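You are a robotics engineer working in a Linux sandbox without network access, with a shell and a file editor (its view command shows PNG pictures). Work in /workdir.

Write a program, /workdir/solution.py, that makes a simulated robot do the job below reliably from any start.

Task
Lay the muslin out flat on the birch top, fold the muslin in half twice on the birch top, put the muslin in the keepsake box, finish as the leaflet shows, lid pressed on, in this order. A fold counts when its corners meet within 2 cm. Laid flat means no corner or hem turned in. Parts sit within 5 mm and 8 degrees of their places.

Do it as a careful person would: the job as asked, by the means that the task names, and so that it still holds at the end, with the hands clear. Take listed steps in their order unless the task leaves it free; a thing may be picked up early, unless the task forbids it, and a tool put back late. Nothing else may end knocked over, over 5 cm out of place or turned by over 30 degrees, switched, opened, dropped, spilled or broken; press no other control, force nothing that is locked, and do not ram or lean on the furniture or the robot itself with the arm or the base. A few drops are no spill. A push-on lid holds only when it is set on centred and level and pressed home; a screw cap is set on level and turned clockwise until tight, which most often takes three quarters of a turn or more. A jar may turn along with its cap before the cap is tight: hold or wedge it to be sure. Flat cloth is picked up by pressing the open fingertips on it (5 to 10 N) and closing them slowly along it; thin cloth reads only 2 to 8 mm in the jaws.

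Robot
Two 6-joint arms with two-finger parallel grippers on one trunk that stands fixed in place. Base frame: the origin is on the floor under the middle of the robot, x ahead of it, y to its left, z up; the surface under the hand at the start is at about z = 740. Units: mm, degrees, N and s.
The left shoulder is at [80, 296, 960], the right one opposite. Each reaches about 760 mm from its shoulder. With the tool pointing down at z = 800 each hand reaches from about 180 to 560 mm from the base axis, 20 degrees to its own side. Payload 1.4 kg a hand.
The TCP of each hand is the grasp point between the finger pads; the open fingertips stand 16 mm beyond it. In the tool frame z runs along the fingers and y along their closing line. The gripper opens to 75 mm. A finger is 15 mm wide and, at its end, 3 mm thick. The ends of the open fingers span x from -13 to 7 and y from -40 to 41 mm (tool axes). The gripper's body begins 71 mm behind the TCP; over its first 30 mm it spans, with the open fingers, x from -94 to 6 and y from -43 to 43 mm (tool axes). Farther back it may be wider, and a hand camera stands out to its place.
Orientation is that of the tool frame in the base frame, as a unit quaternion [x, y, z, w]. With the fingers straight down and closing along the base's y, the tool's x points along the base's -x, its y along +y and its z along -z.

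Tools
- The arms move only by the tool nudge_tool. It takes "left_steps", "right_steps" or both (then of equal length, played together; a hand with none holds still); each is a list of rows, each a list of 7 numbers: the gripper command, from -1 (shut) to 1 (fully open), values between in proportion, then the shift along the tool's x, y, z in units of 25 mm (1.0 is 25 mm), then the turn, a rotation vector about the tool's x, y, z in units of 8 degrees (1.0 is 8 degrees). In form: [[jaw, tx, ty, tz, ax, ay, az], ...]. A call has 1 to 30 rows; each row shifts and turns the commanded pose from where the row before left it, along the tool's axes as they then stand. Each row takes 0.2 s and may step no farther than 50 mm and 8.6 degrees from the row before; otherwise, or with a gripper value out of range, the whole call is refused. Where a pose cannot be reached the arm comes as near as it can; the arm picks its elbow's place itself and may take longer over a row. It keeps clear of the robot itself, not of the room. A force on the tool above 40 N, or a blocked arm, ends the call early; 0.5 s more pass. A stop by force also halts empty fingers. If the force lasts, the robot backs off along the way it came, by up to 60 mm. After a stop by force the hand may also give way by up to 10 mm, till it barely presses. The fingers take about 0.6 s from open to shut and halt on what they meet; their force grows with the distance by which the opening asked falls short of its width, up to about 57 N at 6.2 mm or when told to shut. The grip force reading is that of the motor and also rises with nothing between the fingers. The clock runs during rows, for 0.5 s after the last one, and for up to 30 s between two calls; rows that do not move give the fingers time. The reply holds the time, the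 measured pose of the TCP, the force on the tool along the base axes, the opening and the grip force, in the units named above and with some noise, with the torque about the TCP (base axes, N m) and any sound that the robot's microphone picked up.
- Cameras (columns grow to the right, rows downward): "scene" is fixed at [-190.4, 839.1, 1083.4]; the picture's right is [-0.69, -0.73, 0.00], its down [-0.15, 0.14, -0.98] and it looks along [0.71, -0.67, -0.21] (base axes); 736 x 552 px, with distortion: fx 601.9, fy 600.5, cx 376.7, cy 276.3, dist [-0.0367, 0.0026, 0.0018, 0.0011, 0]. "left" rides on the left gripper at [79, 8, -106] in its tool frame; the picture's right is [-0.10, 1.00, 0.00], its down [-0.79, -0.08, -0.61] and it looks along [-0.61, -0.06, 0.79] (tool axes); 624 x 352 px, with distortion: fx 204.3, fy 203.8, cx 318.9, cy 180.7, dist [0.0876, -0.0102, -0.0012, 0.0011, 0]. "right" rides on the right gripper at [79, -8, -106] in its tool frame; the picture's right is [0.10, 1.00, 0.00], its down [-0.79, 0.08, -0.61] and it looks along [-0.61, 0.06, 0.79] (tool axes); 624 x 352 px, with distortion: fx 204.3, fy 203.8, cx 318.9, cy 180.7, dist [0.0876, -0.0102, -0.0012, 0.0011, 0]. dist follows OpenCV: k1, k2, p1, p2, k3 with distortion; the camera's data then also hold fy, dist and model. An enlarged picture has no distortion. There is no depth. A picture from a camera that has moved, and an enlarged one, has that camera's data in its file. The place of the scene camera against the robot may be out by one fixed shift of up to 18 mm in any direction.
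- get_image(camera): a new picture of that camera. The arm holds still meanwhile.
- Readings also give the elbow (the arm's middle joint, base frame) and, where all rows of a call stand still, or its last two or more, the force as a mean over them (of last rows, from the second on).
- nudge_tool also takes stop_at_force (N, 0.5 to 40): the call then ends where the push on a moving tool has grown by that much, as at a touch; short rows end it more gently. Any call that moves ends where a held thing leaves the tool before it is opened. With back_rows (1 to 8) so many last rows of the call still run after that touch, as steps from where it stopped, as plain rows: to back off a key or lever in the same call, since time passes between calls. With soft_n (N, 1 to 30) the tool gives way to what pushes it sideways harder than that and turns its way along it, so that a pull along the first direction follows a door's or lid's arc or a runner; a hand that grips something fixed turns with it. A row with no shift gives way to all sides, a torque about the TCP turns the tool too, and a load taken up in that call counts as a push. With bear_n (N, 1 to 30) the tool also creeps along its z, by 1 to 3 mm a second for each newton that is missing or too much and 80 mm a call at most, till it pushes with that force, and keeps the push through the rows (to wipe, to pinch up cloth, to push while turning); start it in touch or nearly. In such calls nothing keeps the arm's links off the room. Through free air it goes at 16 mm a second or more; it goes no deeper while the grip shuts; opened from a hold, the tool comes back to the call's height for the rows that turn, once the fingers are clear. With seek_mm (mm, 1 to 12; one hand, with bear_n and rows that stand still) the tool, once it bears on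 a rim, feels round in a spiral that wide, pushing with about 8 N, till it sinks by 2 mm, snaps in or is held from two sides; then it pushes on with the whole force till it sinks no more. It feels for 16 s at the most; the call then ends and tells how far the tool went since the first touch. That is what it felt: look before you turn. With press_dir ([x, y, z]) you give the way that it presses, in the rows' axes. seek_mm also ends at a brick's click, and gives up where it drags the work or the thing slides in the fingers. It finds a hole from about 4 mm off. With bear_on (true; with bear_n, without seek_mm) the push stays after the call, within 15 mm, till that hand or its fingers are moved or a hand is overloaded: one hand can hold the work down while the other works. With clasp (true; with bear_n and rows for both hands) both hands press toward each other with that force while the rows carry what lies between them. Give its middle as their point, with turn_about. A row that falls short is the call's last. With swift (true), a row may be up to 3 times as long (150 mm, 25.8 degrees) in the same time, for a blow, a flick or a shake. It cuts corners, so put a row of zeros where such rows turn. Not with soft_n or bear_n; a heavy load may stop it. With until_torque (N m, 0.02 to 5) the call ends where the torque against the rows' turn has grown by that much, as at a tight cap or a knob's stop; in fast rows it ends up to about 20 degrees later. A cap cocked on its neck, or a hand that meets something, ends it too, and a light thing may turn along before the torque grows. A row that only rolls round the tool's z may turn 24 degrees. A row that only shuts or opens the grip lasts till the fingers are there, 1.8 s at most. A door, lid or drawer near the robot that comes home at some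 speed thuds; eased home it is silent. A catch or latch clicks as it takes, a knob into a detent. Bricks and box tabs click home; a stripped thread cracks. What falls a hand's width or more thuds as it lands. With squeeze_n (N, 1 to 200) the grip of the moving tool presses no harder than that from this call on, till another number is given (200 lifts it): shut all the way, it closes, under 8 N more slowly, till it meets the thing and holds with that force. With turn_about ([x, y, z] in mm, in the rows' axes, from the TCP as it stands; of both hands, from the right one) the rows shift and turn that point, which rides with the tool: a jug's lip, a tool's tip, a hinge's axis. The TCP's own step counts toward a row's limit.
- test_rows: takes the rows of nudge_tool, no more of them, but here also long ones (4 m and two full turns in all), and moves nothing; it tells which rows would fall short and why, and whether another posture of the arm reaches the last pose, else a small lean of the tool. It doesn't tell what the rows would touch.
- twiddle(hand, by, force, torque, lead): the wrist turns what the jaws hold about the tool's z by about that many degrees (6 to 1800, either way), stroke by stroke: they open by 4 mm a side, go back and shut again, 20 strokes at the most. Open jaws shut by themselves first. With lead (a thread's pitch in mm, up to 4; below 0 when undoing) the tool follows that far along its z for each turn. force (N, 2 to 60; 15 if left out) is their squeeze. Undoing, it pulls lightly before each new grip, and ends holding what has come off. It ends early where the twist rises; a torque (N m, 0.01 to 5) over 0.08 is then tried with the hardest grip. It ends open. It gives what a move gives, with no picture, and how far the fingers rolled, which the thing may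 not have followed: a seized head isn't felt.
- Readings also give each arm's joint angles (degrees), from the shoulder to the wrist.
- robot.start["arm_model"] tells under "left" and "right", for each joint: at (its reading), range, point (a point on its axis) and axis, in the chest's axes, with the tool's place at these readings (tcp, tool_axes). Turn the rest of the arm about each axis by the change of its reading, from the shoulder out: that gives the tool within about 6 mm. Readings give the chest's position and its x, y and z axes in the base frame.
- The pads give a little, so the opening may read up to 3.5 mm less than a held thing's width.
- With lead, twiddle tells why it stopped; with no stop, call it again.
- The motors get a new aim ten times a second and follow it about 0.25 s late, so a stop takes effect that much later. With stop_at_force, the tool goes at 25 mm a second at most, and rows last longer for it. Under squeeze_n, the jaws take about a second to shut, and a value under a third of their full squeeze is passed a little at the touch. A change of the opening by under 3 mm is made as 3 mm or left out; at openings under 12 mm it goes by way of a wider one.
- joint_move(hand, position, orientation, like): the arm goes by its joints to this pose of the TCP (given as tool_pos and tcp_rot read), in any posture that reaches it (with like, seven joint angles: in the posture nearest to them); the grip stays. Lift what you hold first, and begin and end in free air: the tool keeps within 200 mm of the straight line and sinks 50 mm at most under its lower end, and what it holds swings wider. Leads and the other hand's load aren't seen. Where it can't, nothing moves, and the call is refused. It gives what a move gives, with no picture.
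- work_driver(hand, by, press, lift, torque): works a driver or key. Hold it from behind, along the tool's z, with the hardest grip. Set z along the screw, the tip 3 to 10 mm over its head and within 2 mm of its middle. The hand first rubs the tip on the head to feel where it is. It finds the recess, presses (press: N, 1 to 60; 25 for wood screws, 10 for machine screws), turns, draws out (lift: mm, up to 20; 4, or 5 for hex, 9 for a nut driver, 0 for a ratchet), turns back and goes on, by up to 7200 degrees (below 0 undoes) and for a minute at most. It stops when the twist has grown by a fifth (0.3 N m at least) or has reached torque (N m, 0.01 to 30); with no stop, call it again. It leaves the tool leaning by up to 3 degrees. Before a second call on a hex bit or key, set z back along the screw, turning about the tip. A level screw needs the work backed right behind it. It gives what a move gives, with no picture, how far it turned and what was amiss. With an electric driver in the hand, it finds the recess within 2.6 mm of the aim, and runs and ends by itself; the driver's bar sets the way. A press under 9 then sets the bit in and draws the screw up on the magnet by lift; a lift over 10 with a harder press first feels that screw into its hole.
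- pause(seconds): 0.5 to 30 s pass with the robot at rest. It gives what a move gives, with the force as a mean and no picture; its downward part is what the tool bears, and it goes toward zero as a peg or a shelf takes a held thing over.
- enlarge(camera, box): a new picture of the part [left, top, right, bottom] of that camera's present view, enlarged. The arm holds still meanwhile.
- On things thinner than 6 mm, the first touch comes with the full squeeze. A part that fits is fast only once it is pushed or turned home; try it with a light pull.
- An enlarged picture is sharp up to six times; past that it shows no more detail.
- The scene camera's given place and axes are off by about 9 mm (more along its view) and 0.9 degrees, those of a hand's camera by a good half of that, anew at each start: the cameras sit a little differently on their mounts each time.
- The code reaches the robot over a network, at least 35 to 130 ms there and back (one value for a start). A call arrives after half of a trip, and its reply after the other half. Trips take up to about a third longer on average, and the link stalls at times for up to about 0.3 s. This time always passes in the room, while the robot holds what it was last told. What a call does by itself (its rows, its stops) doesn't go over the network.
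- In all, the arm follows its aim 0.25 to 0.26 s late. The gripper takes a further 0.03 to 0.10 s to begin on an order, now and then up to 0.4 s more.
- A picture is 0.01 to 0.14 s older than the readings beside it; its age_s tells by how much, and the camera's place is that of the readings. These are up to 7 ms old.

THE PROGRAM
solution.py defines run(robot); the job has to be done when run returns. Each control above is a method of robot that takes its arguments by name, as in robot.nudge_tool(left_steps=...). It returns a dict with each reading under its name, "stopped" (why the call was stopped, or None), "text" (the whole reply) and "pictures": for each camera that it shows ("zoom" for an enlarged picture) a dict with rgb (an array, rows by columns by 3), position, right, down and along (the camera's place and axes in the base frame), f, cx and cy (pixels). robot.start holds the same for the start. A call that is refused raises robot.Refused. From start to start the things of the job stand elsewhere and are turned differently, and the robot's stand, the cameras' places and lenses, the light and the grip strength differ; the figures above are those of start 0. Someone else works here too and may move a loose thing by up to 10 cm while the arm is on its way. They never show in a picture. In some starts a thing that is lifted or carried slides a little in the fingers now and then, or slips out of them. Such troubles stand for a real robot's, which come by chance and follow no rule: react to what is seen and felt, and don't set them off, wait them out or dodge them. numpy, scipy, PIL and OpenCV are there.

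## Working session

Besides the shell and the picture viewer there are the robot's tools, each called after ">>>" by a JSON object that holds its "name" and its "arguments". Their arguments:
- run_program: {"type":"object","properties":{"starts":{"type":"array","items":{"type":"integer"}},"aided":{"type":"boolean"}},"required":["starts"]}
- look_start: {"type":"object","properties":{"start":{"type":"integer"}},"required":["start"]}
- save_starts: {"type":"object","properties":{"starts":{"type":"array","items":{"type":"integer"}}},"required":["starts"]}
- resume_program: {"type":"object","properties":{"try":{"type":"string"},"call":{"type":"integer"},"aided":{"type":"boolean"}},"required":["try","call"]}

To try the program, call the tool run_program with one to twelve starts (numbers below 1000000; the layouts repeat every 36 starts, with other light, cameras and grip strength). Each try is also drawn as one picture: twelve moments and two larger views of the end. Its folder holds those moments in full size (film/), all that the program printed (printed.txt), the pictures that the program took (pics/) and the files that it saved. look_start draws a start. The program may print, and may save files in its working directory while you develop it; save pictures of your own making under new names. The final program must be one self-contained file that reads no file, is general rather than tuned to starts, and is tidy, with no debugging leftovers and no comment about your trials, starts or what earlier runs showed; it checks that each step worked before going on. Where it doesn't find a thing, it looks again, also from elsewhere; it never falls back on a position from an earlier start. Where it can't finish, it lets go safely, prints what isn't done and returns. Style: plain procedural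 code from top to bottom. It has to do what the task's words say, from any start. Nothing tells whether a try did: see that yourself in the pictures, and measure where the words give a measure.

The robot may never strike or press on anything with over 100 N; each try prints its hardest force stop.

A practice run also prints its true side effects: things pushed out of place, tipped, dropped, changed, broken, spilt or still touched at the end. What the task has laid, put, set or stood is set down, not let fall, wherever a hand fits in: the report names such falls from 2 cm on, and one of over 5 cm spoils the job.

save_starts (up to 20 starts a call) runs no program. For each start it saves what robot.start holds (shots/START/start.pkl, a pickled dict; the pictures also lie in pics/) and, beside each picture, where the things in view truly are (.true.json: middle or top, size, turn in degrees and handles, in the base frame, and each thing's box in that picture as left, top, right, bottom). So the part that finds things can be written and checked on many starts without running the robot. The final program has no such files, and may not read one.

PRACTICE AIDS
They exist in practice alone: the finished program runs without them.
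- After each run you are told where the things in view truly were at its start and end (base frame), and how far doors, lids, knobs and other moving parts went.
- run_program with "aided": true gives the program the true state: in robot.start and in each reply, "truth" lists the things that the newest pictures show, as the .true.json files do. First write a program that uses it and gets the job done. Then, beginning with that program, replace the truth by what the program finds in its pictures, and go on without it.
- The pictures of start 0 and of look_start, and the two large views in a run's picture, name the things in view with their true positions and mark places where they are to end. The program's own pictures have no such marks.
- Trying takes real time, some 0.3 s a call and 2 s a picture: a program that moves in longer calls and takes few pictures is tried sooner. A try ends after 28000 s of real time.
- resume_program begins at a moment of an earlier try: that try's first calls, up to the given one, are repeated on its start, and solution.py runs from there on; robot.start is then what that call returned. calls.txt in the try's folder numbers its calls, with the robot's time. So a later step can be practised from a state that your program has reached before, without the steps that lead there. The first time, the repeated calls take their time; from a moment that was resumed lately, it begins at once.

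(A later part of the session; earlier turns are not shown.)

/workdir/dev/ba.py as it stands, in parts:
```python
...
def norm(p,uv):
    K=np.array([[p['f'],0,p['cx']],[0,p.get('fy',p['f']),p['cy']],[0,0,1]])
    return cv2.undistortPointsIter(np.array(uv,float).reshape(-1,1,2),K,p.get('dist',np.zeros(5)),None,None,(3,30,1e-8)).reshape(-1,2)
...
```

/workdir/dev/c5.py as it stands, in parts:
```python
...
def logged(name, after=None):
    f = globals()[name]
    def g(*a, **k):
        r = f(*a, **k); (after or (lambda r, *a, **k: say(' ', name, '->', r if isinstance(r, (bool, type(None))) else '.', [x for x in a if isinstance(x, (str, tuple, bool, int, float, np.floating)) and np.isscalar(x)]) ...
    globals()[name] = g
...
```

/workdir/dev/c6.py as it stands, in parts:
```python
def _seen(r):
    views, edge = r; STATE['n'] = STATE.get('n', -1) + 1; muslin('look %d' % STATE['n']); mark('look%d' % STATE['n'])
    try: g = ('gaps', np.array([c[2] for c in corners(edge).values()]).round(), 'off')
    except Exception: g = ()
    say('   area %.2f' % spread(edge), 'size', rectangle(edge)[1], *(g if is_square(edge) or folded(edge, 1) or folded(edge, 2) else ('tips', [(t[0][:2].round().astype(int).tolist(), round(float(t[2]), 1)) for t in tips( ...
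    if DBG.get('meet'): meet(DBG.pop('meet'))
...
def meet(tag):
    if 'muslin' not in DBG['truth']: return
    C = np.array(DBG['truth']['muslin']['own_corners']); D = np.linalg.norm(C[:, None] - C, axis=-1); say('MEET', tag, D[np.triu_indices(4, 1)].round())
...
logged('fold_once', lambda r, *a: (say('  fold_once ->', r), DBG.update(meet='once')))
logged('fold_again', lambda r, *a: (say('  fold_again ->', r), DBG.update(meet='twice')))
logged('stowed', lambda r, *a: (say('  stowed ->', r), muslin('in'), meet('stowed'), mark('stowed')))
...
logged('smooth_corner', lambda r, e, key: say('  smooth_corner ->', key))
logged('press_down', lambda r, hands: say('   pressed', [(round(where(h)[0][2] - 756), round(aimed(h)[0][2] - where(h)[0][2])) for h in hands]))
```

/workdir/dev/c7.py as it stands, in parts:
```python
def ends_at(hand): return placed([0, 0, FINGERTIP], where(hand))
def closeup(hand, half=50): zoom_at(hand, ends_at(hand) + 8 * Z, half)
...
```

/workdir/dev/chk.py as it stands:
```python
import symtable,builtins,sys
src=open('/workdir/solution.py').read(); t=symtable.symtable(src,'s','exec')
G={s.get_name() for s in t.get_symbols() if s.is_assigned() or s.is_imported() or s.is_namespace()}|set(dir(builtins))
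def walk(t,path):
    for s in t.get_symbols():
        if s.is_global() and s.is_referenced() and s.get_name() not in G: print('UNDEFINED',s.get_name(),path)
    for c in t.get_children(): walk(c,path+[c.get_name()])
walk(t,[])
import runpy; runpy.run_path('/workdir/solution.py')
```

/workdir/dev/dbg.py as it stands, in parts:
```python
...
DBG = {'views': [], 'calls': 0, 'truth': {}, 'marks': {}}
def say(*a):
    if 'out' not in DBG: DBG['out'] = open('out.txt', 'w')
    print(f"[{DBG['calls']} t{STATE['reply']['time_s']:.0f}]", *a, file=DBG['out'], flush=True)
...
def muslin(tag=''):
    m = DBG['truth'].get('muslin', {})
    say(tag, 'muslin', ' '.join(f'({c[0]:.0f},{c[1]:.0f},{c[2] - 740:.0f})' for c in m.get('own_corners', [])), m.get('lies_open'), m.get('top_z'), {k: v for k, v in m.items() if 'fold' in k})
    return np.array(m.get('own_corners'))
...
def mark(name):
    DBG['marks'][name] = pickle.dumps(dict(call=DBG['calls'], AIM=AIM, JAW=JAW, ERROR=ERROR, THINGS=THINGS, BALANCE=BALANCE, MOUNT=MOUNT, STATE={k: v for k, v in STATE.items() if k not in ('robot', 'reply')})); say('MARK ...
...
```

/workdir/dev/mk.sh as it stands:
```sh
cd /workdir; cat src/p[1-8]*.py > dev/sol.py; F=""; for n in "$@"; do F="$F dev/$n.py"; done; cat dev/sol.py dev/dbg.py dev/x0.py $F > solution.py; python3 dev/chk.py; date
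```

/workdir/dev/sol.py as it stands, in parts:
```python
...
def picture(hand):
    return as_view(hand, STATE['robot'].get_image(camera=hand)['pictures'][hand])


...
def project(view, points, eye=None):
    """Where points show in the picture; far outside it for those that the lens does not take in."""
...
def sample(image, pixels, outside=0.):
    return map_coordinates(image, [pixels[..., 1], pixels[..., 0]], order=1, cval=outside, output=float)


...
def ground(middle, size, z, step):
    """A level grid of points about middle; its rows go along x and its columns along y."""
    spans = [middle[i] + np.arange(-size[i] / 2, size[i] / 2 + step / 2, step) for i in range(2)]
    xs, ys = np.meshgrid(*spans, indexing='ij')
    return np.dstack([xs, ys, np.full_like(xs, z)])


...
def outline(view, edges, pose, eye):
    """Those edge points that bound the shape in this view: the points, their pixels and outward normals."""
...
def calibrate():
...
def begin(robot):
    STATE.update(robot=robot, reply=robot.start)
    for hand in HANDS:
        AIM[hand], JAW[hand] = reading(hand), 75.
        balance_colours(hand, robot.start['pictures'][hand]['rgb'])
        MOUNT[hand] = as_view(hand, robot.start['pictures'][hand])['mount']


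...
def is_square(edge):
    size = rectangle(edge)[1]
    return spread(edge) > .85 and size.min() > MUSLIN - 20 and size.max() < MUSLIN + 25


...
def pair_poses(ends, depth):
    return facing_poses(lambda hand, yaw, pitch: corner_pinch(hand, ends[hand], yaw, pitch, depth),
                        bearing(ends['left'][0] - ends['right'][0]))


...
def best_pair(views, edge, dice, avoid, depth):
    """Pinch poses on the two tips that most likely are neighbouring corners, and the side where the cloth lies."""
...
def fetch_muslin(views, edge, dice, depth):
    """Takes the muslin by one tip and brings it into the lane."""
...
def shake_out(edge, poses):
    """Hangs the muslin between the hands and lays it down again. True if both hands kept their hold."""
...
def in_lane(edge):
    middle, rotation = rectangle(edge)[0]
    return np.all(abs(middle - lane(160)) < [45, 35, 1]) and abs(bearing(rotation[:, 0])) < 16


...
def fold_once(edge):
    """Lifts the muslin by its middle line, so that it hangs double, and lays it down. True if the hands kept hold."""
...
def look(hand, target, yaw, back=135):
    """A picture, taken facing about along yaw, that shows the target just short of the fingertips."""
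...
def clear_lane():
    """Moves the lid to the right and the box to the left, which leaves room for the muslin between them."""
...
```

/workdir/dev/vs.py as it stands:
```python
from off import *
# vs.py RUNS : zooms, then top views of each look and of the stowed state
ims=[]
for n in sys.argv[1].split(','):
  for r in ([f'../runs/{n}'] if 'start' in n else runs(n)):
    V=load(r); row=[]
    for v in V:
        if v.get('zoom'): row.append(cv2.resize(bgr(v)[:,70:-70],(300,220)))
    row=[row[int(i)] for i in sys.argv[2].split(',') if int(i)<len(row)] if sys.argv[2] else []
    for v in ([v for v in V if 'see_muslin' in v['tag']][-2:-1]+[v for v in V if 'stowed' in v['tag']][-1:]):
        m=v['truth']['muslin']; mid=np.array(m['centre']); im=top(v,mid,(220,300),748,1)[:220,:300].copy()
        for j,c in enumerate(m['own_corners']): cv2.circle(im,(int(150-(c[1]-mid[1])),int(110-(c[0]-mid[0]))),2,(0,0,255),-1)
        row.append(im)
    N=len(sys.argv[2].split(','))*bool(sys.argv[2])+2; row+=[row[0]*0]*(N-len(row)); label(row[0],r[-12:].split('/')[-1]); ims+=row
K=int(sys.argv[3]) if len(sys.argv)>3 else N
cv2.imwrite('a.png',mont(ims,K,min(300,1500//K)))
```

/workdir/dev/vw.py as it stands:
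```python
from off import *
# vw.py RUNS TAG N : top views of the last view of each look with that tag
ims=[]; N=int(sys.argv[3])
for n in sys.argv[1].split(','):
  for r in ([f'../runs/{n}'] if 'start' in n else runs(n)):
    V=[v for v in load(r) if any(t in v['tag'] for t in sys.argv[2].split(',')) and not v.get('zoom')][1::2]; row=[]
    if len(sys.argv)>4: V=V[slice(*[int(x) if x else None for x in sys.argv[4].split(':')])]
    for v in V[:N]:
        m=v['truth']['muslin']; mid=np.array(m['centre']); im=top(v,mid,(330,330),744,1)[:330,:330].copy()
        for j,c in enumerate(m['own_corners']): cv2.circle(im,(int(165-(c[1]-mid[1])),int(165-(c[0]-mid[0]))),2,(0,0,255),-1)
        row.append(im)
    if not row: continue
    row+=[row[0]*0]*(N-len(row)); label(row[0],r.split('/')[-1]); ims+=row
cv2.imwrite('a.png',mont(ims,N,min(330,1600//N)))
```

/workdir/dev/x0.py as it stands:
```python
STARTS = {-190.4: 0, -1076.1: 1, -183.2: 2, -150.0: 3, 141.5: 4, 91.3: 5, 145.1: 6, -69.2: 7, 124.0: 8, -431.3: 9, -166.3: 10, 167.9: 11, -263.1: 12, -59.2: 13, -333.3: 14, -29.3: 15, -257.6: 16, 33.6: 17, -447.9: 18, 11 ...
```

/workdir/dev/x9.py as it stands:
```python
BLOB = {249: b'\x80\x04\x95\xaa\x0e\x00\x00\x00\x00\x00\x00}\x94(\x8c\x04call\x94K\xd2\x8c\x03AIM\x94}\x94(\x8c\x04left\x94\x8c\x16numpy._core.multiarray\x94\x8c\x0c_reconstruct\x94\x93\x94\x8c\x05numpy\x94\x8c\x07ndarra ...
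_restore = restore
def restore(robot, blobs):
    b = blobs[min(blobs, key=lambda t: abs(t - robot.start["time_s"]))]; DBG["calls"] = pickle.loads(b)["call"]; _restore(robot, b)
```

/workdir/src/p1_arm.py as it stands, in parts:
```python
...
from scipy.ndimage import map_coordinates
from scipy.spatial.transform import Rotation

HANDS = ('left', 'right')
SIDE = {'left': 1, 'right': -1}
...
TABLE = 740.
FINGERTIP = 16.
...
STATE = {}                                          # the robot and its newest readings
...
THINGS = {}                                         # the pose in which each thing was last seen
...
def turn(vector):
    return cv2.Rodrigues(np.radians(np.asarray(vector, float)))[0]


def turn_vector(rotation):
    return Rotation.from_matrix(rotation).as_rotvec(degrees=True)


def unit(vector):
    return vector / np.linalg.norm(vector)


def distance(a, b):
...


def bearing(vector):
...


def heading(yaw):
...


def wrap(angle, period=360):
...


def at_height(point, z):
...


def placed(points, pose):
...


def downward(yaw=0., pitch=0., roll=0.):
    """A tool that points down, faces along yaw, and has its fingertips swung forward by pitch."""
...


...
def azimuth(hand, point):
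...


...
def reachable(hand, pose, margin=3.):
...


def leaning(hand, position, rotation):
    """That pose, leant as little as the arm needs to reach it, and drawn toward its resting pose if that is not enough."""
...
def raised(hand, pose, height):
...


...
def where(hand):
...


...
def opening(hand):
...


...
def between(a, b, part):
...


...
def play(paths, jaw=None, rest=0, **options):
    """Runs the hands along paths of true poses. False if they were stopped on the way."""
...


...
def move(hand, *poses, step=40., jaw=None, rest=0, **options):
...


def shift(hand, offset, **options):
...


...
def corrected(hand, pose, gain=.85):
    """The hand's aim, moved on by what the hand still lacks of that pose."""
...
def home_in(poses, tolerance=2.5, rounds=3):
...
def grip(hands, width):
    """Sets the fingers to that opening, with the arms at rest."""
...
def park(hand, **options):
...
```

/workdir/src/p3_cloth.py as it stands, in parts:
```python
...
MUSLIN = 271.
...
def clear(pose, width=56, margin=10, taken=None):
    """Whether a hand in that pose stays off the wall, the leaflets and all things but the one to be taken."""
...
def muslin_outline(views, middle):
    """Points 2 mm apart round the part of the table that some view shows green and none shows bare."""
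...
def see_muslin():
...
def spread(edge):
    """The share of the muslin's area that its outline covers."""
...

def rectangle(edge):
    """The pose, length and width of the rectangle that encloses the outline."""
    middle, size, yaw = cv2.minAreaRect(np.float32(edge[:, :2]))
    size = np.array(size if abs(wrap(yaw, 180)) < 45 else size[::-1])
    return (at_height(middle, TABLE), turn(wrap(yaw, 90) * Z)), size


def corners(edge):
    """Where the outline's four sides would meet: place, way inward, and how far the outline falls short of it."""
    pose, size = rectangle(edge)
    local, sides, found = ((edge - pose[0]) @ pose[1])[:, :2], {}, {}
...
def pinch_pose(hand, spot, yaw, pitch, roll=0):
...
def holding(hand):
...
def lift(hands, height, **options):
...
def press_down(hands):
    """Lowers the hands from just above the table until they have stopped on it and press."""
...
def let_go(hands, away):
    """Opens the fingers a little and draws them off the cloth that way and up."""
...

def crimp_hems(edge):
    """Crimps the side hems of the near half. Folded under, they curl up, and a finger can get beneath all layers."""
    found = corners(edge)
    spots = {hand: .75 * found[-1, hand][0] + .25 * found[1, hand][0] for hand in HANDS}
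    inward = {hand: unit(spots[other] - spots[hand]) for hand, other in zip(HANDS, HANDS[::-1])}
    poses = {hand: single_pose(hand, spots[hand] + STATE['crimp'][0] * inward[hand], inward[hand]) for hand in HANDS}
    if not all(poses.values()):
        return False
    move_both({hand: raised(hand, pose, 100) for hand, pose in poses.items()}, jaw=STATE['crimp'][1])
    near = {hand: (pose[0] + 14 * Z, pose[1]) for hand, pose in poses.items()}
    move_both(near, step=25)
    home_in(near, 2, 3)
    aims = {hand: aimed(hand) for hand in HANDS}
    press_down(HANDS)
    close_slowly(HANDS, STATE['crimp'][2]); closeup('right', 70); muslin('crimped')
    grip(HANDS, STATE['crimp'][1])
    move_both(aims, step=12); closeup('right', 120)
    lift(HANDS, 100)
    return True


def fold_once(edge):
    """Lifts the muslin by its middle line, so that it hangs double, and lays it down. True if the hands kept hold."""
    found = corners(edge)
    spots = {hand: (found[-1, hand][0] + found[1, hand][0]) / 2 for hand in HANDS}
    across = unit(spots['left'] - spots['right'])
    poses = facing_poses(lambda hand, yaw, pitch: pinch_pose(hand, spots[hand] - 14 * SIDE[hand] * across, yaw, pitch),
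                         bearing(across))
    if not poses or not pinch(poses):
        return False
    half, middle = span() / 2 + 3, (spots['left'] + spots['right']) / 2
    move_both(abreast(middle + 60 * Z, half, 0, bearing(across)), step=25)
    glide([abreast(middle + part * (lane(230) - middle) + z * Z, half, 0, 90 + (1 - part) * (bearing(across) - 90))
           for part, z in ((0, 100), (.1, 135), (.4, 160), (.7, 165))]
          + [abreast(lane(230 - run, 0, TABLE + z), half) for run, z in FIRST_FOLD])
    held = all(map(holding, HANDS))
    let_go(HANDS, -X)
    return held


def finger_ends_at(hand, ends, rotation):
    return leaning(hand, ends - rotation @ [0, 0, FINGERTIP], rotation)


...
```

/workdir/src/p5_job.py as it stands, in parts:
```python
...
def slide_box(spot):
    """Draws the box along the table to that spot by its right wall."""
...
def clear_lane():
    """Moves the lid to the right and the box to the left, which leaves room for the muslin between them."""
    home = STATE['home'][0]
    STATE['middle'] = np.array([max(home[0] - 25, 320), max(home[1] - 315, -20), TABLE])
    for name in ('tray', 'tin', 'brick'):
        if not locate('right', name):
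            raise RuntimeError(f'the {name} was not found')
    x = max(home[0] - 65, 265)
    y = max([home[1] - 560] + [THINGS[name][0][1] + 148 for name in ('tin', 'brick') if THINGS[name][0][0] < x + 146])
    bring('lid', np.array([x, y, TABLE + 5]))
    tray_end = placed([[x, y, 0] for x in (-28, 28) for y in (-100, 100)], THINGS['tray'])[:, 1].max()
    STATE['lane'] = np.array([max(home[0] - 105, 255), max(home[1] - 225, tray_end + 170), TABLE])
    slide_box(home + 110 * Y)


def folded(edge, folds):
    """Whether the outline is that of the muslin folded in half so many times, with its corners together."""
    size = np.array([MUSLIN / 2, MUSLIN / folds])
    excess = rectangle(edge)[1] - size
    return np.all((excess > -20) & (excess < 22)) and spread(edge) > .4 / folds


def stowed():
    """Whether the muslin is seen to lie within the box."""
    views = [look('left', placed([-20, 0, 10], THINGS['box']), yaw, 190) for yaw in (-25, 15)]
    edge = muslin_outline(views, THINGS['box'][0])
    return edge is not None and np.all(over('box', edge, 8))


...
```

```bash
cd /workdir; cp src/p3_cloth.py dev/p3_v9.py; git init -q 2>/dev/null; python3 - <<'E'
import re
s=open('src/p3_cloth.py').read()
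a=s.index('def crimp_hems'); b=s.index('def fold_once'); s=s[:a]+s[b:]
a=s.index('\n\ndef finger_ends_at'); s=s[:a]
s=re.sub(r"FOLD_UP = .*\nFOLD_DOWN = .*\n","",s)
s=s.replace('''def rectangle(edge):
    """The pose, length and width of the rectangle that encloses the outline."""
    middle, size, yaw = cv2.minAreaRect(np.float32(edge[:, :2]))
    size = np.array(size if abs(wrap(yaw, 180)) < 45 else size[::-1])
    return (at_height(middle, TABLE), turn(wrap(yaw, 90) * Z)), size


def corners(edge):
    """Where the outline's four sides would meet: place, way inward, and how far the outline falls short of it."""
    pose, size = rectangle(edge)''','''def rectangle(edge, about=0.):
    """The pose, with a yaw near that given, and the length and width of the rectangle that encloses the outline."""
    middle, size, yaw = cv2.minAreaRect(np.float32(edge[:, :2]))
    size = np.array(size if abs(wrap(yaw - about, 180)) < 45 else size[::-1])
    return (at_height(middle, TABLE), turn((about + wrap(yaw - about, 90)) * Z)), size


def corners(edge, about=0.):
    """Where the outline's four sides would meet: place, way inward, and how far the outline falls short of it."""
    pose, size = rectangle(edge, about)''')
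open('src/p3_cloth.py','w').write(s)
s=open('src/p5_job.py').read()
s=s.replace("slide_box(home + 110 * Y)","slide_box(home + [160, 245, 0])")
open('src/p6_job.py','w').write(s)
E
rm -rf src/p5_job.py .git
cat > src/p5_brink.py <<'E'


# ---------------------------------------------------------------- folding at the table's edge

FOLD_UP = [(0, 15, 1), (.03, 32, 1), (.08, 50, .96), (.14, 65, .84), (.22, 79, .64), (.31, 90, .36), (.4, 97, .04), (.5, 100, -.3)]
FOLD_DOWN = [(.58, 96, 26), (.66, 89, 34), (.74, 80, 43), (.82, 69, 51), (.89, 57, 57), (.95, 44, 57), (1, 24, 57)]
STOW_UP = [(0, 20, 1), (15, 60, .85), (35, 110, .5), (50, 170, .2), (60, 265, 0)]
STOW_DOWN = [(-20, 260, 0), (-60, 215, -5), (-65, 175, -10), (-50, 145, -15), (-25, 115, -20), (5, 88, -25), (35, 62, -25),
             (60, 42, -25), (75, 30, -25)]


def brink(along, out=0.):
    """A point at the table's left edge, or that far beyond it."""
    return placed([along, out, 0], STATE['brink'])


def find_brink():
    """Finds the table's left edge, where the light top gives way to the darker floor."""
    STATE['brink'] = STATE['home'][0] + [-145, 165, 0], turn(30 * Z)
    view = look('left', brink(110, -40), 20, 200)
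    grid = ground((110, 0), (160, 120), 0, 1.)
    level = cv2.GaussianBlur(np.log(sample(view['rgb'][..., 1], project(view, placed(grid, STATE['brink']))) + .05), (0, 0), 1.5)
    points = grid[np.arange(len(grid)), np.argmin(np.gradient(level, axis=1), 1), :2]
    slope, offset = theilslopes(points[:, 1], points[:, 0], method='joint')[:2]
    say('   brink', slope, offset, np.median(abs(points @ [-slope, 1] - offset)))
    if np.median(abs(points @ [-slope, 1] - offset)) > 3:
        raise RuntimeError("the table's edge was not found")
    STATE['brink'] = brink(0, offset), turn((30 + bearing([1, slope])) * Z)


def watch_muslin(spot):
    """The muslin's outline, as the left hand sees it from two sides of that spot."""
    return muslin_outline([look('left', spot, azimuth('left', spot) / 2 + splay, 190) for splay in (-45, 15)], spot)


def folded(edge, folds, yaw, slack=22):
    """Whether the outline is that of the muslin folded in half so many times."""
    if edge is None:
        return False
    excess = rectangle(edge, yaw)[1] - [MUSLIN / 2, MUSLIN / folds]
    return np.all(abs(excess) < slack) and spread(edge) > .4 / folds


def drag_muslin(spot, goal, spin):
    """Presses both fingers on the muslin at that spot and slides all its layers to the goal, turning them by spin."""
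    for yaw in sorted(range(-120, 91, 5), key=lambda yaw: abs(yaw + spin / 2 + 75)):
        first, last = pinch_pose('left', spot, yaw, 8), pinch_pose('left', goal, yaw + spin, 8)
        if first and last:
            break
    else:
        return
    near = first[0] + 14 * Z, first[1]
    move('left', raised('left', first, 80), near, jaw=75)
    home_in({'left': near}, 2)
    press_down(['left'])
    log = []
    for part in np.linspace(0, 1, 2 + int(max(distance(spot, goal) / 35, abs(spin) / 25))):
        position, rotation = corrected('left', between(first, last, part), 1)
        log.append(round(np.degrees(np.arcsin(where('left')[1][2, 1])), 1))
        move('left', (at_height(position, where('left')[0][2] - 15), rotation), step=3)
    say('   dragged', yaw, round(spin), where('left')[0] - last[0], turn_vector(where('left')[1] @ last[1].T), 'slopes', np.array(log))
    lift(['left'], 80, step=20)


def draw_muslin(edge, folds, yaw, lead, goal, goal_yaw, slack=1.):
    """Drags the folded muslin, which faces about along yaw, till it faces along goal_yaw with its point lead at the goal."""
    for attempt in range(6):
        if not folded(edge, folds, yaw, 35):
            break
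        (middle, rotation), size = rectangle(edge, yaw)
        point, spin = middle + rotation[:, :2] @ (size / 2 * lead), wrap(goal_yaw - bearing(rotation[:, 0]))
        off = np.r_[((point - goal) @ STATE['brink'][1])[:2], spin]
        say('   off', off, size)
        if np.all(abs(off) < np.multiply([12, 6, 7], slack + attempt / 5)):
            return edge
        spot = middle + 60 * (folds == 1) * rotation[:, 1]
        drag_muslin(spot, goal + turn(spin * Z) @ (spot - point), spin + np.clip(spin, -3, 3))
        edge, yaw = watch_muslin(goal + turn(spin * Z) @ (middle - point)), goal_yaw
    return None


def tipped(ends, lean, stance):
    """The left hand's pose with its fingers' ends there, leant to the right about the way that it faces."""
    yaw, pitch = stance[1:3]
    rotation = turn(lean * heading(yaw)) @ downward(yaw, pitch)
    return ends - rotation @ [0, 0, FINGERTIP], rotation


def choose_stance(way_on, wanted):
    """Where along the edge, and with what yaw, pitch and lean, the left hand can take an overhang and go on from it."""
    options = [(along, yaw, pitch, lean) for along in range(55, 106, 10) for yaw in range(6, 31, 4)
               for pitch in range(0, 26, 5) for lean in (-50, -42, -34)]
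    for stance in sorted(options, key=lambda stance: np.linalg.norm(np.subtract(stance, wanted) / [15, 6, 10, 6])):
        along, yaw, _, lean = stance
        way = [(-out, 5, lean) for out in (-8, 45)] + way_on
        if along + 2.7 * (yaw - 30) < 82 and all(reachable('left', tipped(
                brink(along, 16) - back * heading(yaw + 90) + z * Z, angle, stance), 5) for back, z, angle in way):
            return stance
    raise RuntimeError("the table's edge is out of reach")


def take_overhang(ends, stance):
    """Slips the fingers over and under the overhang, as far as that spot, and shuts them. True if they hold it."""
    out, lean = heading(stance[1] + 90), stance[3]
    grasp = tipped(ends + 4 * Z, lean, stance)
    move('left', *(leaning('left', *tipped(ends + 42 * out + z * Z, part * lean, stance)) for z, part in ((100, .5), (5, 1))),
         jaw=56, step=25)
    move('left', grasp, step=10)
    home_in({'left': grasp}, 1.5); closeup('left', 130)
    grip(['left'], 0); closeup('left', 130); say('   took', opening('left'), (ends_at('left') - ends) @ turn(stance[1] * Z), stance); muslin('took')
    if holding('left') and opening('left') < 8:
        return True
    grip(['left'], 56)
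    shift('left', 42 * out, step=15)
    lift(['left'], 100)
    return False


def right_end(edge, axes):
    """Where the outline's right end and the near side next to it lie, along those axes."""
    local = edge @ axes
    end = local[local[:, 1] < local[:, 1].min() + 50]
    near = np.percentile(end[:, 0], 10)
    return np.array([near, np.median(end[abs(end[:, 0] - near - 65) < 35, 1]), 0])


def fold_again(edge):
    """Draws the strip's left end over the table's edge, takes it there, and turns it over onto the right end.

    Gives the outline that the muslin has then, and the way that it faces.
    """
    stance = choose_stance([(235 * part, z, lean) for part, z, lean in FOLD_DOWN], (70, 24, 12, -50))
    along, yaw, pitch, lean = stance
    for _ in range(3):
        edge = draw_muslin(edge, 1, yaw / 2, (0, 1), brink(along, 34), yaw)
        if edge is None:
            break
        found = corners(edge, yaw)
        left, right = (found[-1, hand][0] + 64 * unit(found[1, hand][0] - found[-1, hand][0]) for hand in HANDS)
        axes = turn((bearing(left - right) - 90) * Z)
        stance = along, bearing(axes[:, 0]), pitch, lean
        if take_overhang(left - 18 * axes[:, 1], stance):
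            start = at_height(placed(FINGERTIP * Z, where('left')), TABLE)
            goal = right + (left - start) @ axes[:, 1] * axes[:, 1]
            play({'left': [leaning('left', *tipped(start + part * (goal - start) + z * Z, share * lean, stance))
                           for part, z, share in FOLD_UP]}, rest=2); muslin('mid')
            seen = muslin_outline([picture('left')], right); closeup('left', 300)
            if seen is not None:
                moved = np.clip(right_end(seen, axes) - right_end(edge, axes), -25, 25); say('   moved', moved, 'lap', round((left - start) @ axes[:, 1]))
                goal += axes @ moved
            poses = [leaning('left', *tipped(start + part * (goal - start) + z * Z, angle, stance)) for part, z, angle in FOLD_DOWN]
            play({'left': poses})
            home_in({'left': poses[-1]}, 1.5); muslin('down'); closeup('left', 200)
            let_go(['left'], -axes[:, 1])
            return watch_muslin(right + 68 * axes[:, 1]), stance[1]
        edge = watch_muslin((left + right) / 2)
    return None, yaw


def stow_muslin(edge, yaw):
    """Draws the packet's four corners over the table's edge, takes them together, and lays the packet in the box."""
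    stance = choose_stance([(back, z, -40 * share) for back, z, share in STOW_UP], (55, 24, 12, -50))
    facing = stance[1] + 135
    edge = draw_muslin(edge, 2, yaw, (0, 0), brink(50, -180), facing, 3)
    for _ in range(3):
        edge = draw_muslin(edge, 2, facing, (1, -1), brink(stance[0], 46), facing)
        if edge is None:
            break
        corner, inward, _ = corners(edge, facing)[1, 'right']
        stance = stance[0], bearing(inward) + 90, *stance[2:]
        if take_overhang(corner + 30 * inward, stance):
            start = placed(FINGERTIP * Z, where('left'))
            play({'left': [leaning('left', *tipped(start + back * inward + z * Z, share * stance[3], stance))
                           for back, z, share in STOW_UP]}, rest=2); muslin('hung'); closeup('left', 300)
            way = 0, bearing(THINGS['box'][1][:, 0]) + 45, 15
            move('left', *(leaning('left', *tipped(THINGS['box'][0] + run * heading(way[1] + 90) + z * Z, lean, way))
                           for run, z, lean in STOW_DOWN), step=22); muslin('laid'); closeup('left', 300)
            held = holding('left')
            grip(['left'], 30)
            shift('left', 12 * heading(way[1] + 90) + 25 * Z, step=10)
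            lift(['left'], 90, step=30)
            return held
        edge = watch_muslin(corner + 96 * inward)
    return False
E
python3 - <<'E'
s=open('/workdir/src/p1_arm.py').read()
s=s.replace("from scipy.spatial.transform import Rotation\n","from scipy.spatial.transform import Rotation\nfrom scipy.stats import theilslopes\n")
open('/workdir/src/p1_arm.py','w').write(s)
s=open('/workdir/src/p6_job.py').read()
a=s.index('def folded'); b=s.index('def stowed'); s=s[:a]+s[b:]
open('/workdir/src/p6_job.py','w').write(s)
s=open('/workdir/dev/c6.py').read()
s=s.replace("folded(edge, 1) or folded(edge, 2)","folded(edge, 1, 0) or folded(edge, 2, 0)").replace("logged('fold_again', lambda r, *a: (say('  fold_again ->', r), DBG.update(meet='twice')))","logged('fold_again', lambda r, *a: (say('  fold_again ->', r[0] is not None and (rectangle(*r)[1], np.array([c[2] for c in corners(*r).values()]).round())), meet('twice'), mark('twice')))\nlogged('watch_muslin', lambda r, *a: (muslin('watch'), meet('watch')))")
s=s.replace("logged('press_down'","0 and logged('press_down'")
open('/workdir/dev/c6.py','w').write(s)
E
cat > dev/e62.py <<'E'
def main(robot):
    restore(robot, BLOB)
    park('right'); slide_box(STATE['home'][0] + [160, 245, 0]); find_brink()
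    edge = see_muslin()[1]; park('right')
    edge, yaw = fold_again(edge)
    stow_muslin(edge, yaw); stowed()
E
cat dev/e60.py | head -60; bash dev/mk.sh x1 x3 c5 c6 c7 x9 e62
cat > dev/t63.py <<'E'
from off import *
for home in [(375,315),(325,315),(275,315),(375,215)]:
    H=np.array([*home,740.]); STATE['brink']=(H+[-145,165,0],turn(30*Z)); STATE['home']=(H,np.eye(3))
    a=choose_stance([(235 * part, z, lean) for part, z, lean in FOLD_DOWN], (70, 24, 12, -50))
    b=choose_stance([(back, z, -40 * share) for back, z, share in STOW_UP], (55, 24, 12, -50))
    box=H+[160,245,0]; THINGS['box']=(box,np.eye(3)); way=(0,45,15)
    print(home,a,b,[(int(reachable('left',p)),int(clear(p,0,3))) for run,z,lean in STOW_DOWN for p in [tipped(box+run*heading(135)+z*Z,lean,way)]])
E
cd dev; python3 t63.py
```

```text
def quick_flat():
    dice, before, stuck, near_cost = np.random.default_rng(0), 0, 0, 1.5
    for attempt in range(9):
        views, edge = see_muslin()
        stuck, before = stuck + 1 if spread(edge) < before + .04 else 0, spread(edge)
        poses = None
        if is_square(edge):
            found = corners(edge)
            if max(f[2] for f in found.values()) < 12 + attempt and spread(edge) > .945 - attempt * .003 and in_lane(edge):
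                say('FLAT'); mark('flat'); return edge
            poses = pair_poses({hand: (point + max(gap - 6, 0) * inward, inward) for hand in HANDS for point, inward, gap in [found[1, hand]]}, 4)
        depth = 4 + 22 * (stuck > 1 and stuck % 2 == 0 and spread(edge) < .7)
        poses = poses or best_pair(views, edge, lambda: dice.random() * min(stuck, 3), {1: near_cost}, depth)[0]
        if not poses or stuck % 5 == 4 and spread(edge) < .7: fetch_muslin(views, edge, dice.random, depth)
        elif shake_out(edge, poses): near_cost = 2.5
    raise RuntimeError('not flat')
def oblique(spot, yaw, pitch=35):
    move('left', leaning('left', at_height(spot, 900) - 60 * heading(yaw), downward(yaw, pitch)), rest=1); zoom_at('left', at_height(spot, 750), 110)
def main(robot):
    begin(robot); calibrate(); STATE['home'] = THINGS['box']; clear_lane(); edge = quick_flat()
    v = variant(VARIANTS); say('variant', v)
    STATE.update(crimp=v[0], slow=v[1], width=46, depth=18, scoop=7, part=.44, extra=3, ahead=6, stow=(46, 18, 10, .55))
    crimp_hems(edge); edge = see_muslin()[1]
    fold_once(edge); edge = see_muslin()[1]
    if not folded(edge, 1): return
    park('right'); found = corners(edge); oblique((found[1, 'right'][0] + found[-1, 'right'][0]) / 2, 0)
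    fold_again(edge); edge = see_muslin()[1]
    if not folded(edge, 2): return
    stow_muslin(edge); stowed()
VARIANTS = [((19, 44, g), s) for g, s in ((12, 0), (12, 1), (17, 0), (17, 1), (0, 0), (0, 1))] * 2
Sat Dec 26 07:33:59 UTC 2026
(375, 315) (65, 22, 10, -50) (55, 22, 10, -50) [(0, 1), (0, 1), (0, 1), (0, 1), (1, 1), (1, 1), (1, 1), (1, 1), (1, 1)]
(325, 315) (65, 22, 10, -50) (55, 22, 10, -50) [(0, 1), (0, 1), (1, 1), (1, 1), (1, 1), (1, 1), (1, 1), (1, 1), (1, 1)]
(275, 315) (65, 26, 10, -50) (55, 22, 10, -50) [(0, 1), (1, 1), (1, 1), (1, 1), (1, 1), (1, 1), (1, 1), (1, 1), (1, 1)]
(375, 215) (95, 10, 10, -42) (95, 18, 5, -42) [(0, 1), (0, 1), (0, 1), (1, 1), (1, 1), (1, 1), (1, 1), (1, 1), (1, 1)]
```

```bash
cd /workdir; sed -i 's/(60, 265, 0)\]/(60, 245, 0)]/; s/STOW_DOWN = \[(-20, 260, 0), (-60, 215, -5)/STOW_DOWN = [(-10, 245, 0), (-55, 215, -5)/' src/p5_brink.py; bash dev/mk.sh x1 x3 c5 c6 c7 x9 e62
```

```text
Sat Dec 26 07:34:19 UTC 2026
```

>>> {"name": "resume_program", "arguments": {"try": "075_start35", "call": 307, "aided": true}}

```text
start 35: the program ran to its end; ended at 507 s after 98 calls; force stops 0; side effects: none; picture: runs/120_start35/film.png
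truly, at the start (base frame, mm): muslin middle [454.0, 30.0, 763.0], its own corners [[376.0, 71.0, 746.0], [406.0, -23.0, 741.0], [516.0, -47.0, 756.0], [452.0, 115.0, 752.0]], 20% lying open; birch top top [536.0, -5.0, 740.0], turned -90.0 degrees; keepsake box inside top [375.0, 315.0, 744.0], turned -90.0 degrees; little tray middle [566.0, -232.0, 756.0], turned -89.0 degrees; tooth tin middle [583.0, -402.0, 758.0], turned -150.0 degrees; toy brick middle [373.0, -413.0, 756.0], turned 175.0 degrees; keepsake lid middle [392.0, -242.0, 769.0], turned -89.0 degrees; room light switch middle [300.0, -483.0, 1150.0], slid to -0.0 (shut 0.0, open 4.0); keepsake box middle [375.0, 315.0, 775.0], turned -90.0 degrees; lid board middle [441.0, -266.0, 743.0], turned -89.0 degrees
truly, at the end (base frame, mm): muslin middle [341.0, 349.0, 745.0], its own corners [[327.0, 440.0, 741.0], [399.0, 408.0, 741.0], [397.0, 414.0, 741.0], [408.0, 424.0, 741.0]], 28% lying open; birch top top [536.0, -5.0, 740.0], turned -90.0 degrees; keepsake box inside top [538.0, 557.0, 744.0], turned -90.0 degrees; little tray middle [566.0, -232.0, 756.0], turned -89.0 degrees; tooth tin middle [583.0, -403.0, 758.0], turned -150.0 degrees; toy brick middle [373.0, -413.0, 756.0], turned 175.0 degrees; keepsake lid middle [310.0, -241.0, 769.0], turned -90.0 degrees; keepsake box middle [538.0, 557.0, 775.0], turned -90.0 degrees; room light switch middle [300.0, -483.0, 1150.0], slid to -0.0 (shut 0.0, open 4.0); lid board middle [441.0, -266.0, 743.0], turned -89.0 degrees; leaflet middle [749.0, 470.0, 873.0], turned -90.0 degrees
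truly, parts that move: room light switch slides from 0 (shut) to 4 (open) mm: -0 at the start, -0 to -0 on the way, -0 at the end; pink kit box lid flap turns from 90 (shut) to 0 (open) degrees: 0 at the start, 0 to 0 on the way, 0 at the end
```

```bash
cd /workdir; cat runs/120_start35/out.txt | grep -v MARK | cut -c1-240; cd dev; python3 vw.py 120 watch_muslin,stowed 7; cp a.png b.png; python3 vs.py 120 0,1,2,3,4,5,6,7 5; python3 -c "
import cv2,numpy as np
a,b=cv2.imread('a.png'),cv2.imread('b.png'); w=max(a.shape[1],b.shape[1]); cv2.imwrite('a.png',np.vstack([np.pad(x,((0,0),(0,w-x.shape[1]),(0,0))) for x in (b,a)]))"
```

```text
[312 t367]   recognise box True 1.0 ([140, 134], [140, 136], -0.02) err [-3.1  2.5  0.1] yaw 0.3 tilt 0/0
[333 t390]   recognise box True 0.76 ([121, 118], [126, 122], 0.19) err [-1.3  2.5  0.4] yaw -0.1 tilt 0/0
[336 t394]    brink 0.017857142857142856 4.303571428571429 0.3214285714285716
[339 t398] look 9 muslin (435,218,4) (409,-56,1) (415,-57,4) (438,218,5) 0.49 765.0 {}
[339 t398]    area 0.50 size [137.7 278.1] gaps [5. 7. 5. 3.] off
[340 t401]    off [ -75.2 -332.    26.6] [137.7 278.1]
[356 t439]    dragged -90 30 [-4.2  3.9  0.8] [0.6 0.8 0.1] slopes [-0.3 -0.3  1.   1.7  0.9 -0.1 -0.2 -0.2 -0.2 -0.4 -0.2]
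[361 t445] watch muslin (332,557,-8) (407,294,1) (413,296,4) (333,561,-3) 0.48 764.0 {}
[361 t445] MEET watch [274. 274.   6.   7. 277. 277.]
[361 t445]    off [-1.8 -6.3  3.7] [135.3 276.2]
[370 t453]    took 1.8 [ 3.2  2.2 10.2] (65, np.float64(18.79337872807342), 10, -50)
[370 t453] took muslin (331,556,-13) (405,299,1) (410,301,3) (324,563,10) 0.47 764.0 {}
[371 t456] mid muslin (343,466,98) (405,300,1) (410,302,3) (367,435,124) 0.29 864.0 {}
[374 t456]    moved [0.5 5.7 0. ] lap 16
[376 t460] down muslin (396,348,38) (405,300,1) (410,302,4) (417,293,33) 0.24 799.0 {}
[384 t470] watch muslin (421,293,4) (405,300,1) (410,302,1) (420,285,1) 0.27 761.0 {}
[384 t470] MEET watch [18. 15.  9.  5. 21. 20.]
[384 t470]   fold_again -> (array([143.7, 154.6]), array([ 2.,  9.,  2., -0.]))
[384 t470] MEET twice [18. 15.  9.  5. 21. 20.]
[384 t470]    off [-35.   -6.8 138.6] [143.7 154.6]
[396 t494]    dragged -110 142 [9.1 9.5 2.2] [ 0.2 -2.   0.2] slopes [-0.4 -0.3  0.4  1.2  0.  -0.9 -2.8]
[401 t502] watch muslin (327,440,1) (399,408,1) (397,414,1) (408,424,1) 0.28 767.0 {}
[401 t502] MEET watch [79. 75. 83.  6. 18. 15.]
[401 t502]   stow_muslin -> False [np.float64(18.79337872807342)]
[405 t506]   stowed -> False
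[405 t506] in muslin (327,440,1) (399,408,1) (397,414,1) (408,424,1) 0.28 767.0 {}
[405 t506] MEET stowed [79. 75. 83.  6. 18. 15.]
[405 t506] end; real 189
```

View /workdir/dev/a.png

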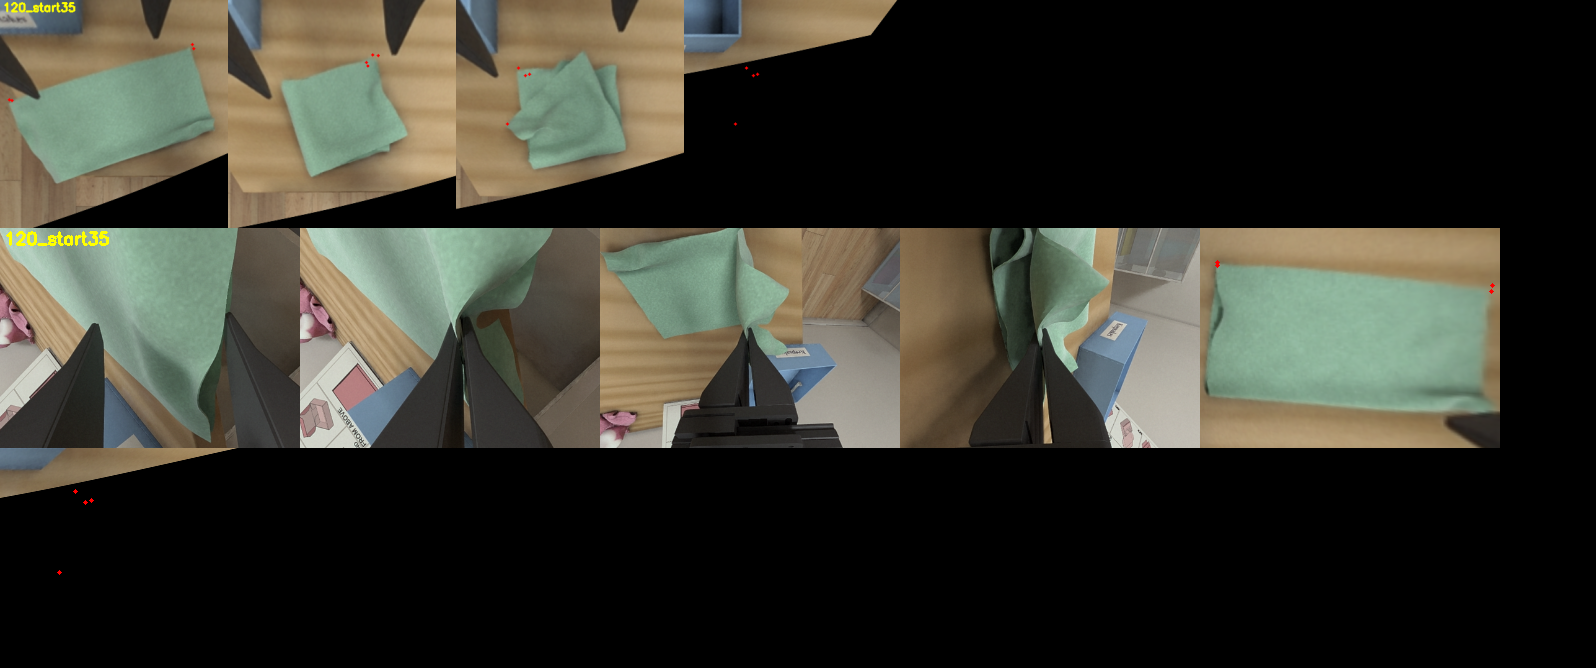

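```bash
cd /workdir
python3 - <<'E'
s=open('src/p5_brink.py').read()
a=s.index('def right_end'); b=s.index('def stow_muslin')
s=s[:a]+'''def strip_end(guess, axes, side):
    """Looks down on the strip's left (1) or right (-1) end. Gives the point that is to be held there, or to lie there."""
    edge = muslin_outline([picture('left')], guess)
    if edge is None:
        return guess
    local = (edge - guess) @ axes
    beside = local[(abs(side * local[:, 1] + 25) < 15) & (abs(local[:, 0] + HOLD) < 25), 0]
    end = local[(abs(local[:, 0] - 35) < 20) & (abs(local[:, 1]) < 25), 1]
    say('   end', side, len(beside), len(end), [np.median(beside) + HOLD, np.median(end)], 'at', guess)
    return guess + axes @ [np.median(beside) + HOLD, np.median(end), 0] if min(len(beside), len(end)) > 8 else guess


def fold_again(edge):
    """Draws the strip's left end over the table's edge, takes it there, and turns it over onto the right end.

    Gives the outline that the muslin has then, and the way that it faces.
    """
    stance = choose_stance([(235 * part, z, lean) for part, z, lean in FOLD_OVER], (70, 24, 12, -50))
    along, yaw, pitch, lean = stance
    for _ in range(3):
        edge = draw_muslin(edge, 1, yaw / 2, (0, 1), brink(along, 32), yaw)
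        if edge is None:
            break
        found = corners(edge, yaw)
        left, right = (found[-1, hand][0] + HOLD * unit(found[1, hand][0] - found[-1, hand][0]) for hand in HANDS)
        axes = turn((bearing(left - right) - 90) * Z)
        stance = along, bearing(axes[:, 0]), pitch, lean
        move('left', leaning('left', *tipped(left + 70 * Z, 0, stance)), jaw=75, rest=2)
        left = strip_end(left, axes, 1)
        if take_overhang(left - 16 * axes[:, 1], stance):
            start = at_height(placed(FINGERTIP * Z, where('left')), TABLE)
            lap = ((start - left) @ axes) * [1, -1, 0] + 3 * Y

            def arc(end, way):
                return [leaning('left', *tipped(start + part * (end + axes @ lap - start) + z * Z, angle, stance))
                        for part, z, angle in way]

            play({'left': arc(right, [(part, z, share * lean) for part, z, share in FOLD_UP] + FOLD_OVER[:3])}, rest=2); muslin('mid')
            right = strip_end(right, axes, -1); closeup('left', 300)
            poses = arc(right, FOLD_OVER[3:])
            play({'left': poses})
            home_in({'left': poses[-1]}, 1.5); muslin('down'); closeup('left', 200); picture('left'); DBG['axes'] = axes; say('   ends', left, right, 'lap', lap, 'start', start, 'final', ends_at('left'), 'yaw', stance[1])
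            let_go(['left'], -axes[:, 1])
            return watch_muslin(right + 68 * axes[:, 1]), stance[1]
        edge = watch_muslin((left + right) / 2)
    return None, yaw


'''+s[b:]
s=s.replace("FOLD_DOWN = [","HOLD = 64.                                          # how far from the first crease the strip's end is held\nFOLD_OVER = [")
s=s.replace("    edge = draw_muslin(edge, 2, yaw, (0, 0), brink(50, -180), facing, 3)\n","")
s=s.replace("edge = draw_muslin(edge, 2, facing, (1, -1), brink(stance[0], 46), facing)","edge, yaw = draw_muslin(edge, 2, yaw, (1, -1), brink(stance[0], 46), facing), facing")
s=s.replace("goal, goal_yaw, slack=1.)","goal, goal_yaw)").replace("slack + attempt / 5","1 + attempt / 5")
s=s.replace("abs(spin) / 25","abs(spin) / 14").replace("where('left')[0][2] - 15","where('left')[0][2] - 17")
s=s.replace("grasp = tipped(ends + 4 * Z","grasp = tipped(ends + 2 * Z").replace("for z, part in ((100, .5), (5, 1))","for z, part in ((60, .6), (3, 1))")
open('src/p5_brink.py','w').write(s)
s=open('dev/c6.py').read()
s+='''
def fold_error(tag, axes):
    C = np.array(DBG['truth']['muslin']['own_corners']); say('ERR', tag, ((C - C.mean(0)) @ axes).round().astype(int).tolist())
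logged('fold_again', lambda r, *a: 'axes' in DBG and fold_error('twice', DBG['axes']))
'''
open('dev/c6.py','w').write(s)
E
cat > dev/e63.py <<'E'
def quick_flat():
    dice, before, stuck, near_cost = np.random.default_rng(0), 0, 0, 1.5
    for attempt in range(12):
        views, edge = see_muslin()
        stuck, before = stuck + 1 if spread(edge) < before + .04 else 0, spread(edge)
        poses = None
        if is_square(edge):
            found = corners(edge)
            if max(f[2] for f in found.values()) < 8 + attempt and spread(edge) > .96 - attempt * .004 and in_lane(edge):
                say('FLAT'); mark('flat'); return edge
            poses = pair_poses({hand: (point + max(gap - 6, 0) * inward, inward) for hand in HANDS for point, inward, gap in [found[1, hand]]}, 4)
        depth = 4 + 22 * (stuck > 1 and stuck % 2 == 0 and spread(edge) < .7)
        poses = poses or best_pair(views, edge, lambda: dice.random() * min(stuck, 3), {1: near_cost}, depth)[0]
        if not poses or stuck % 5 == 4 and spread(edge) < .7: fetch_muslin(views, edge, dice.random, depth)
        elif shake_out(edge, poses): near_cost = 2.5
    raise RuntimeError('not flat')
def main(robot):
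    begin(robot); calibrate(); STATE['home'] = THINGS['box']; clear_lane(); find_brink(); edge = quick_flat()
    for _ in range(3):
        fold_once(edge); edge = see_muslin()[1]
        if not is_square(edge): break
    if not folded(edge, 1, 0): return
    mark('strip'); park('right')
    edge, yaw = fold_again(edge)
    stow_muslin(edge, yaw); stowed()
E
bash dev/mk.sh x1 x3 c5 c6 c7 e63
```

```text
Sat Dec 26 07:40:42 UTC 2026
```

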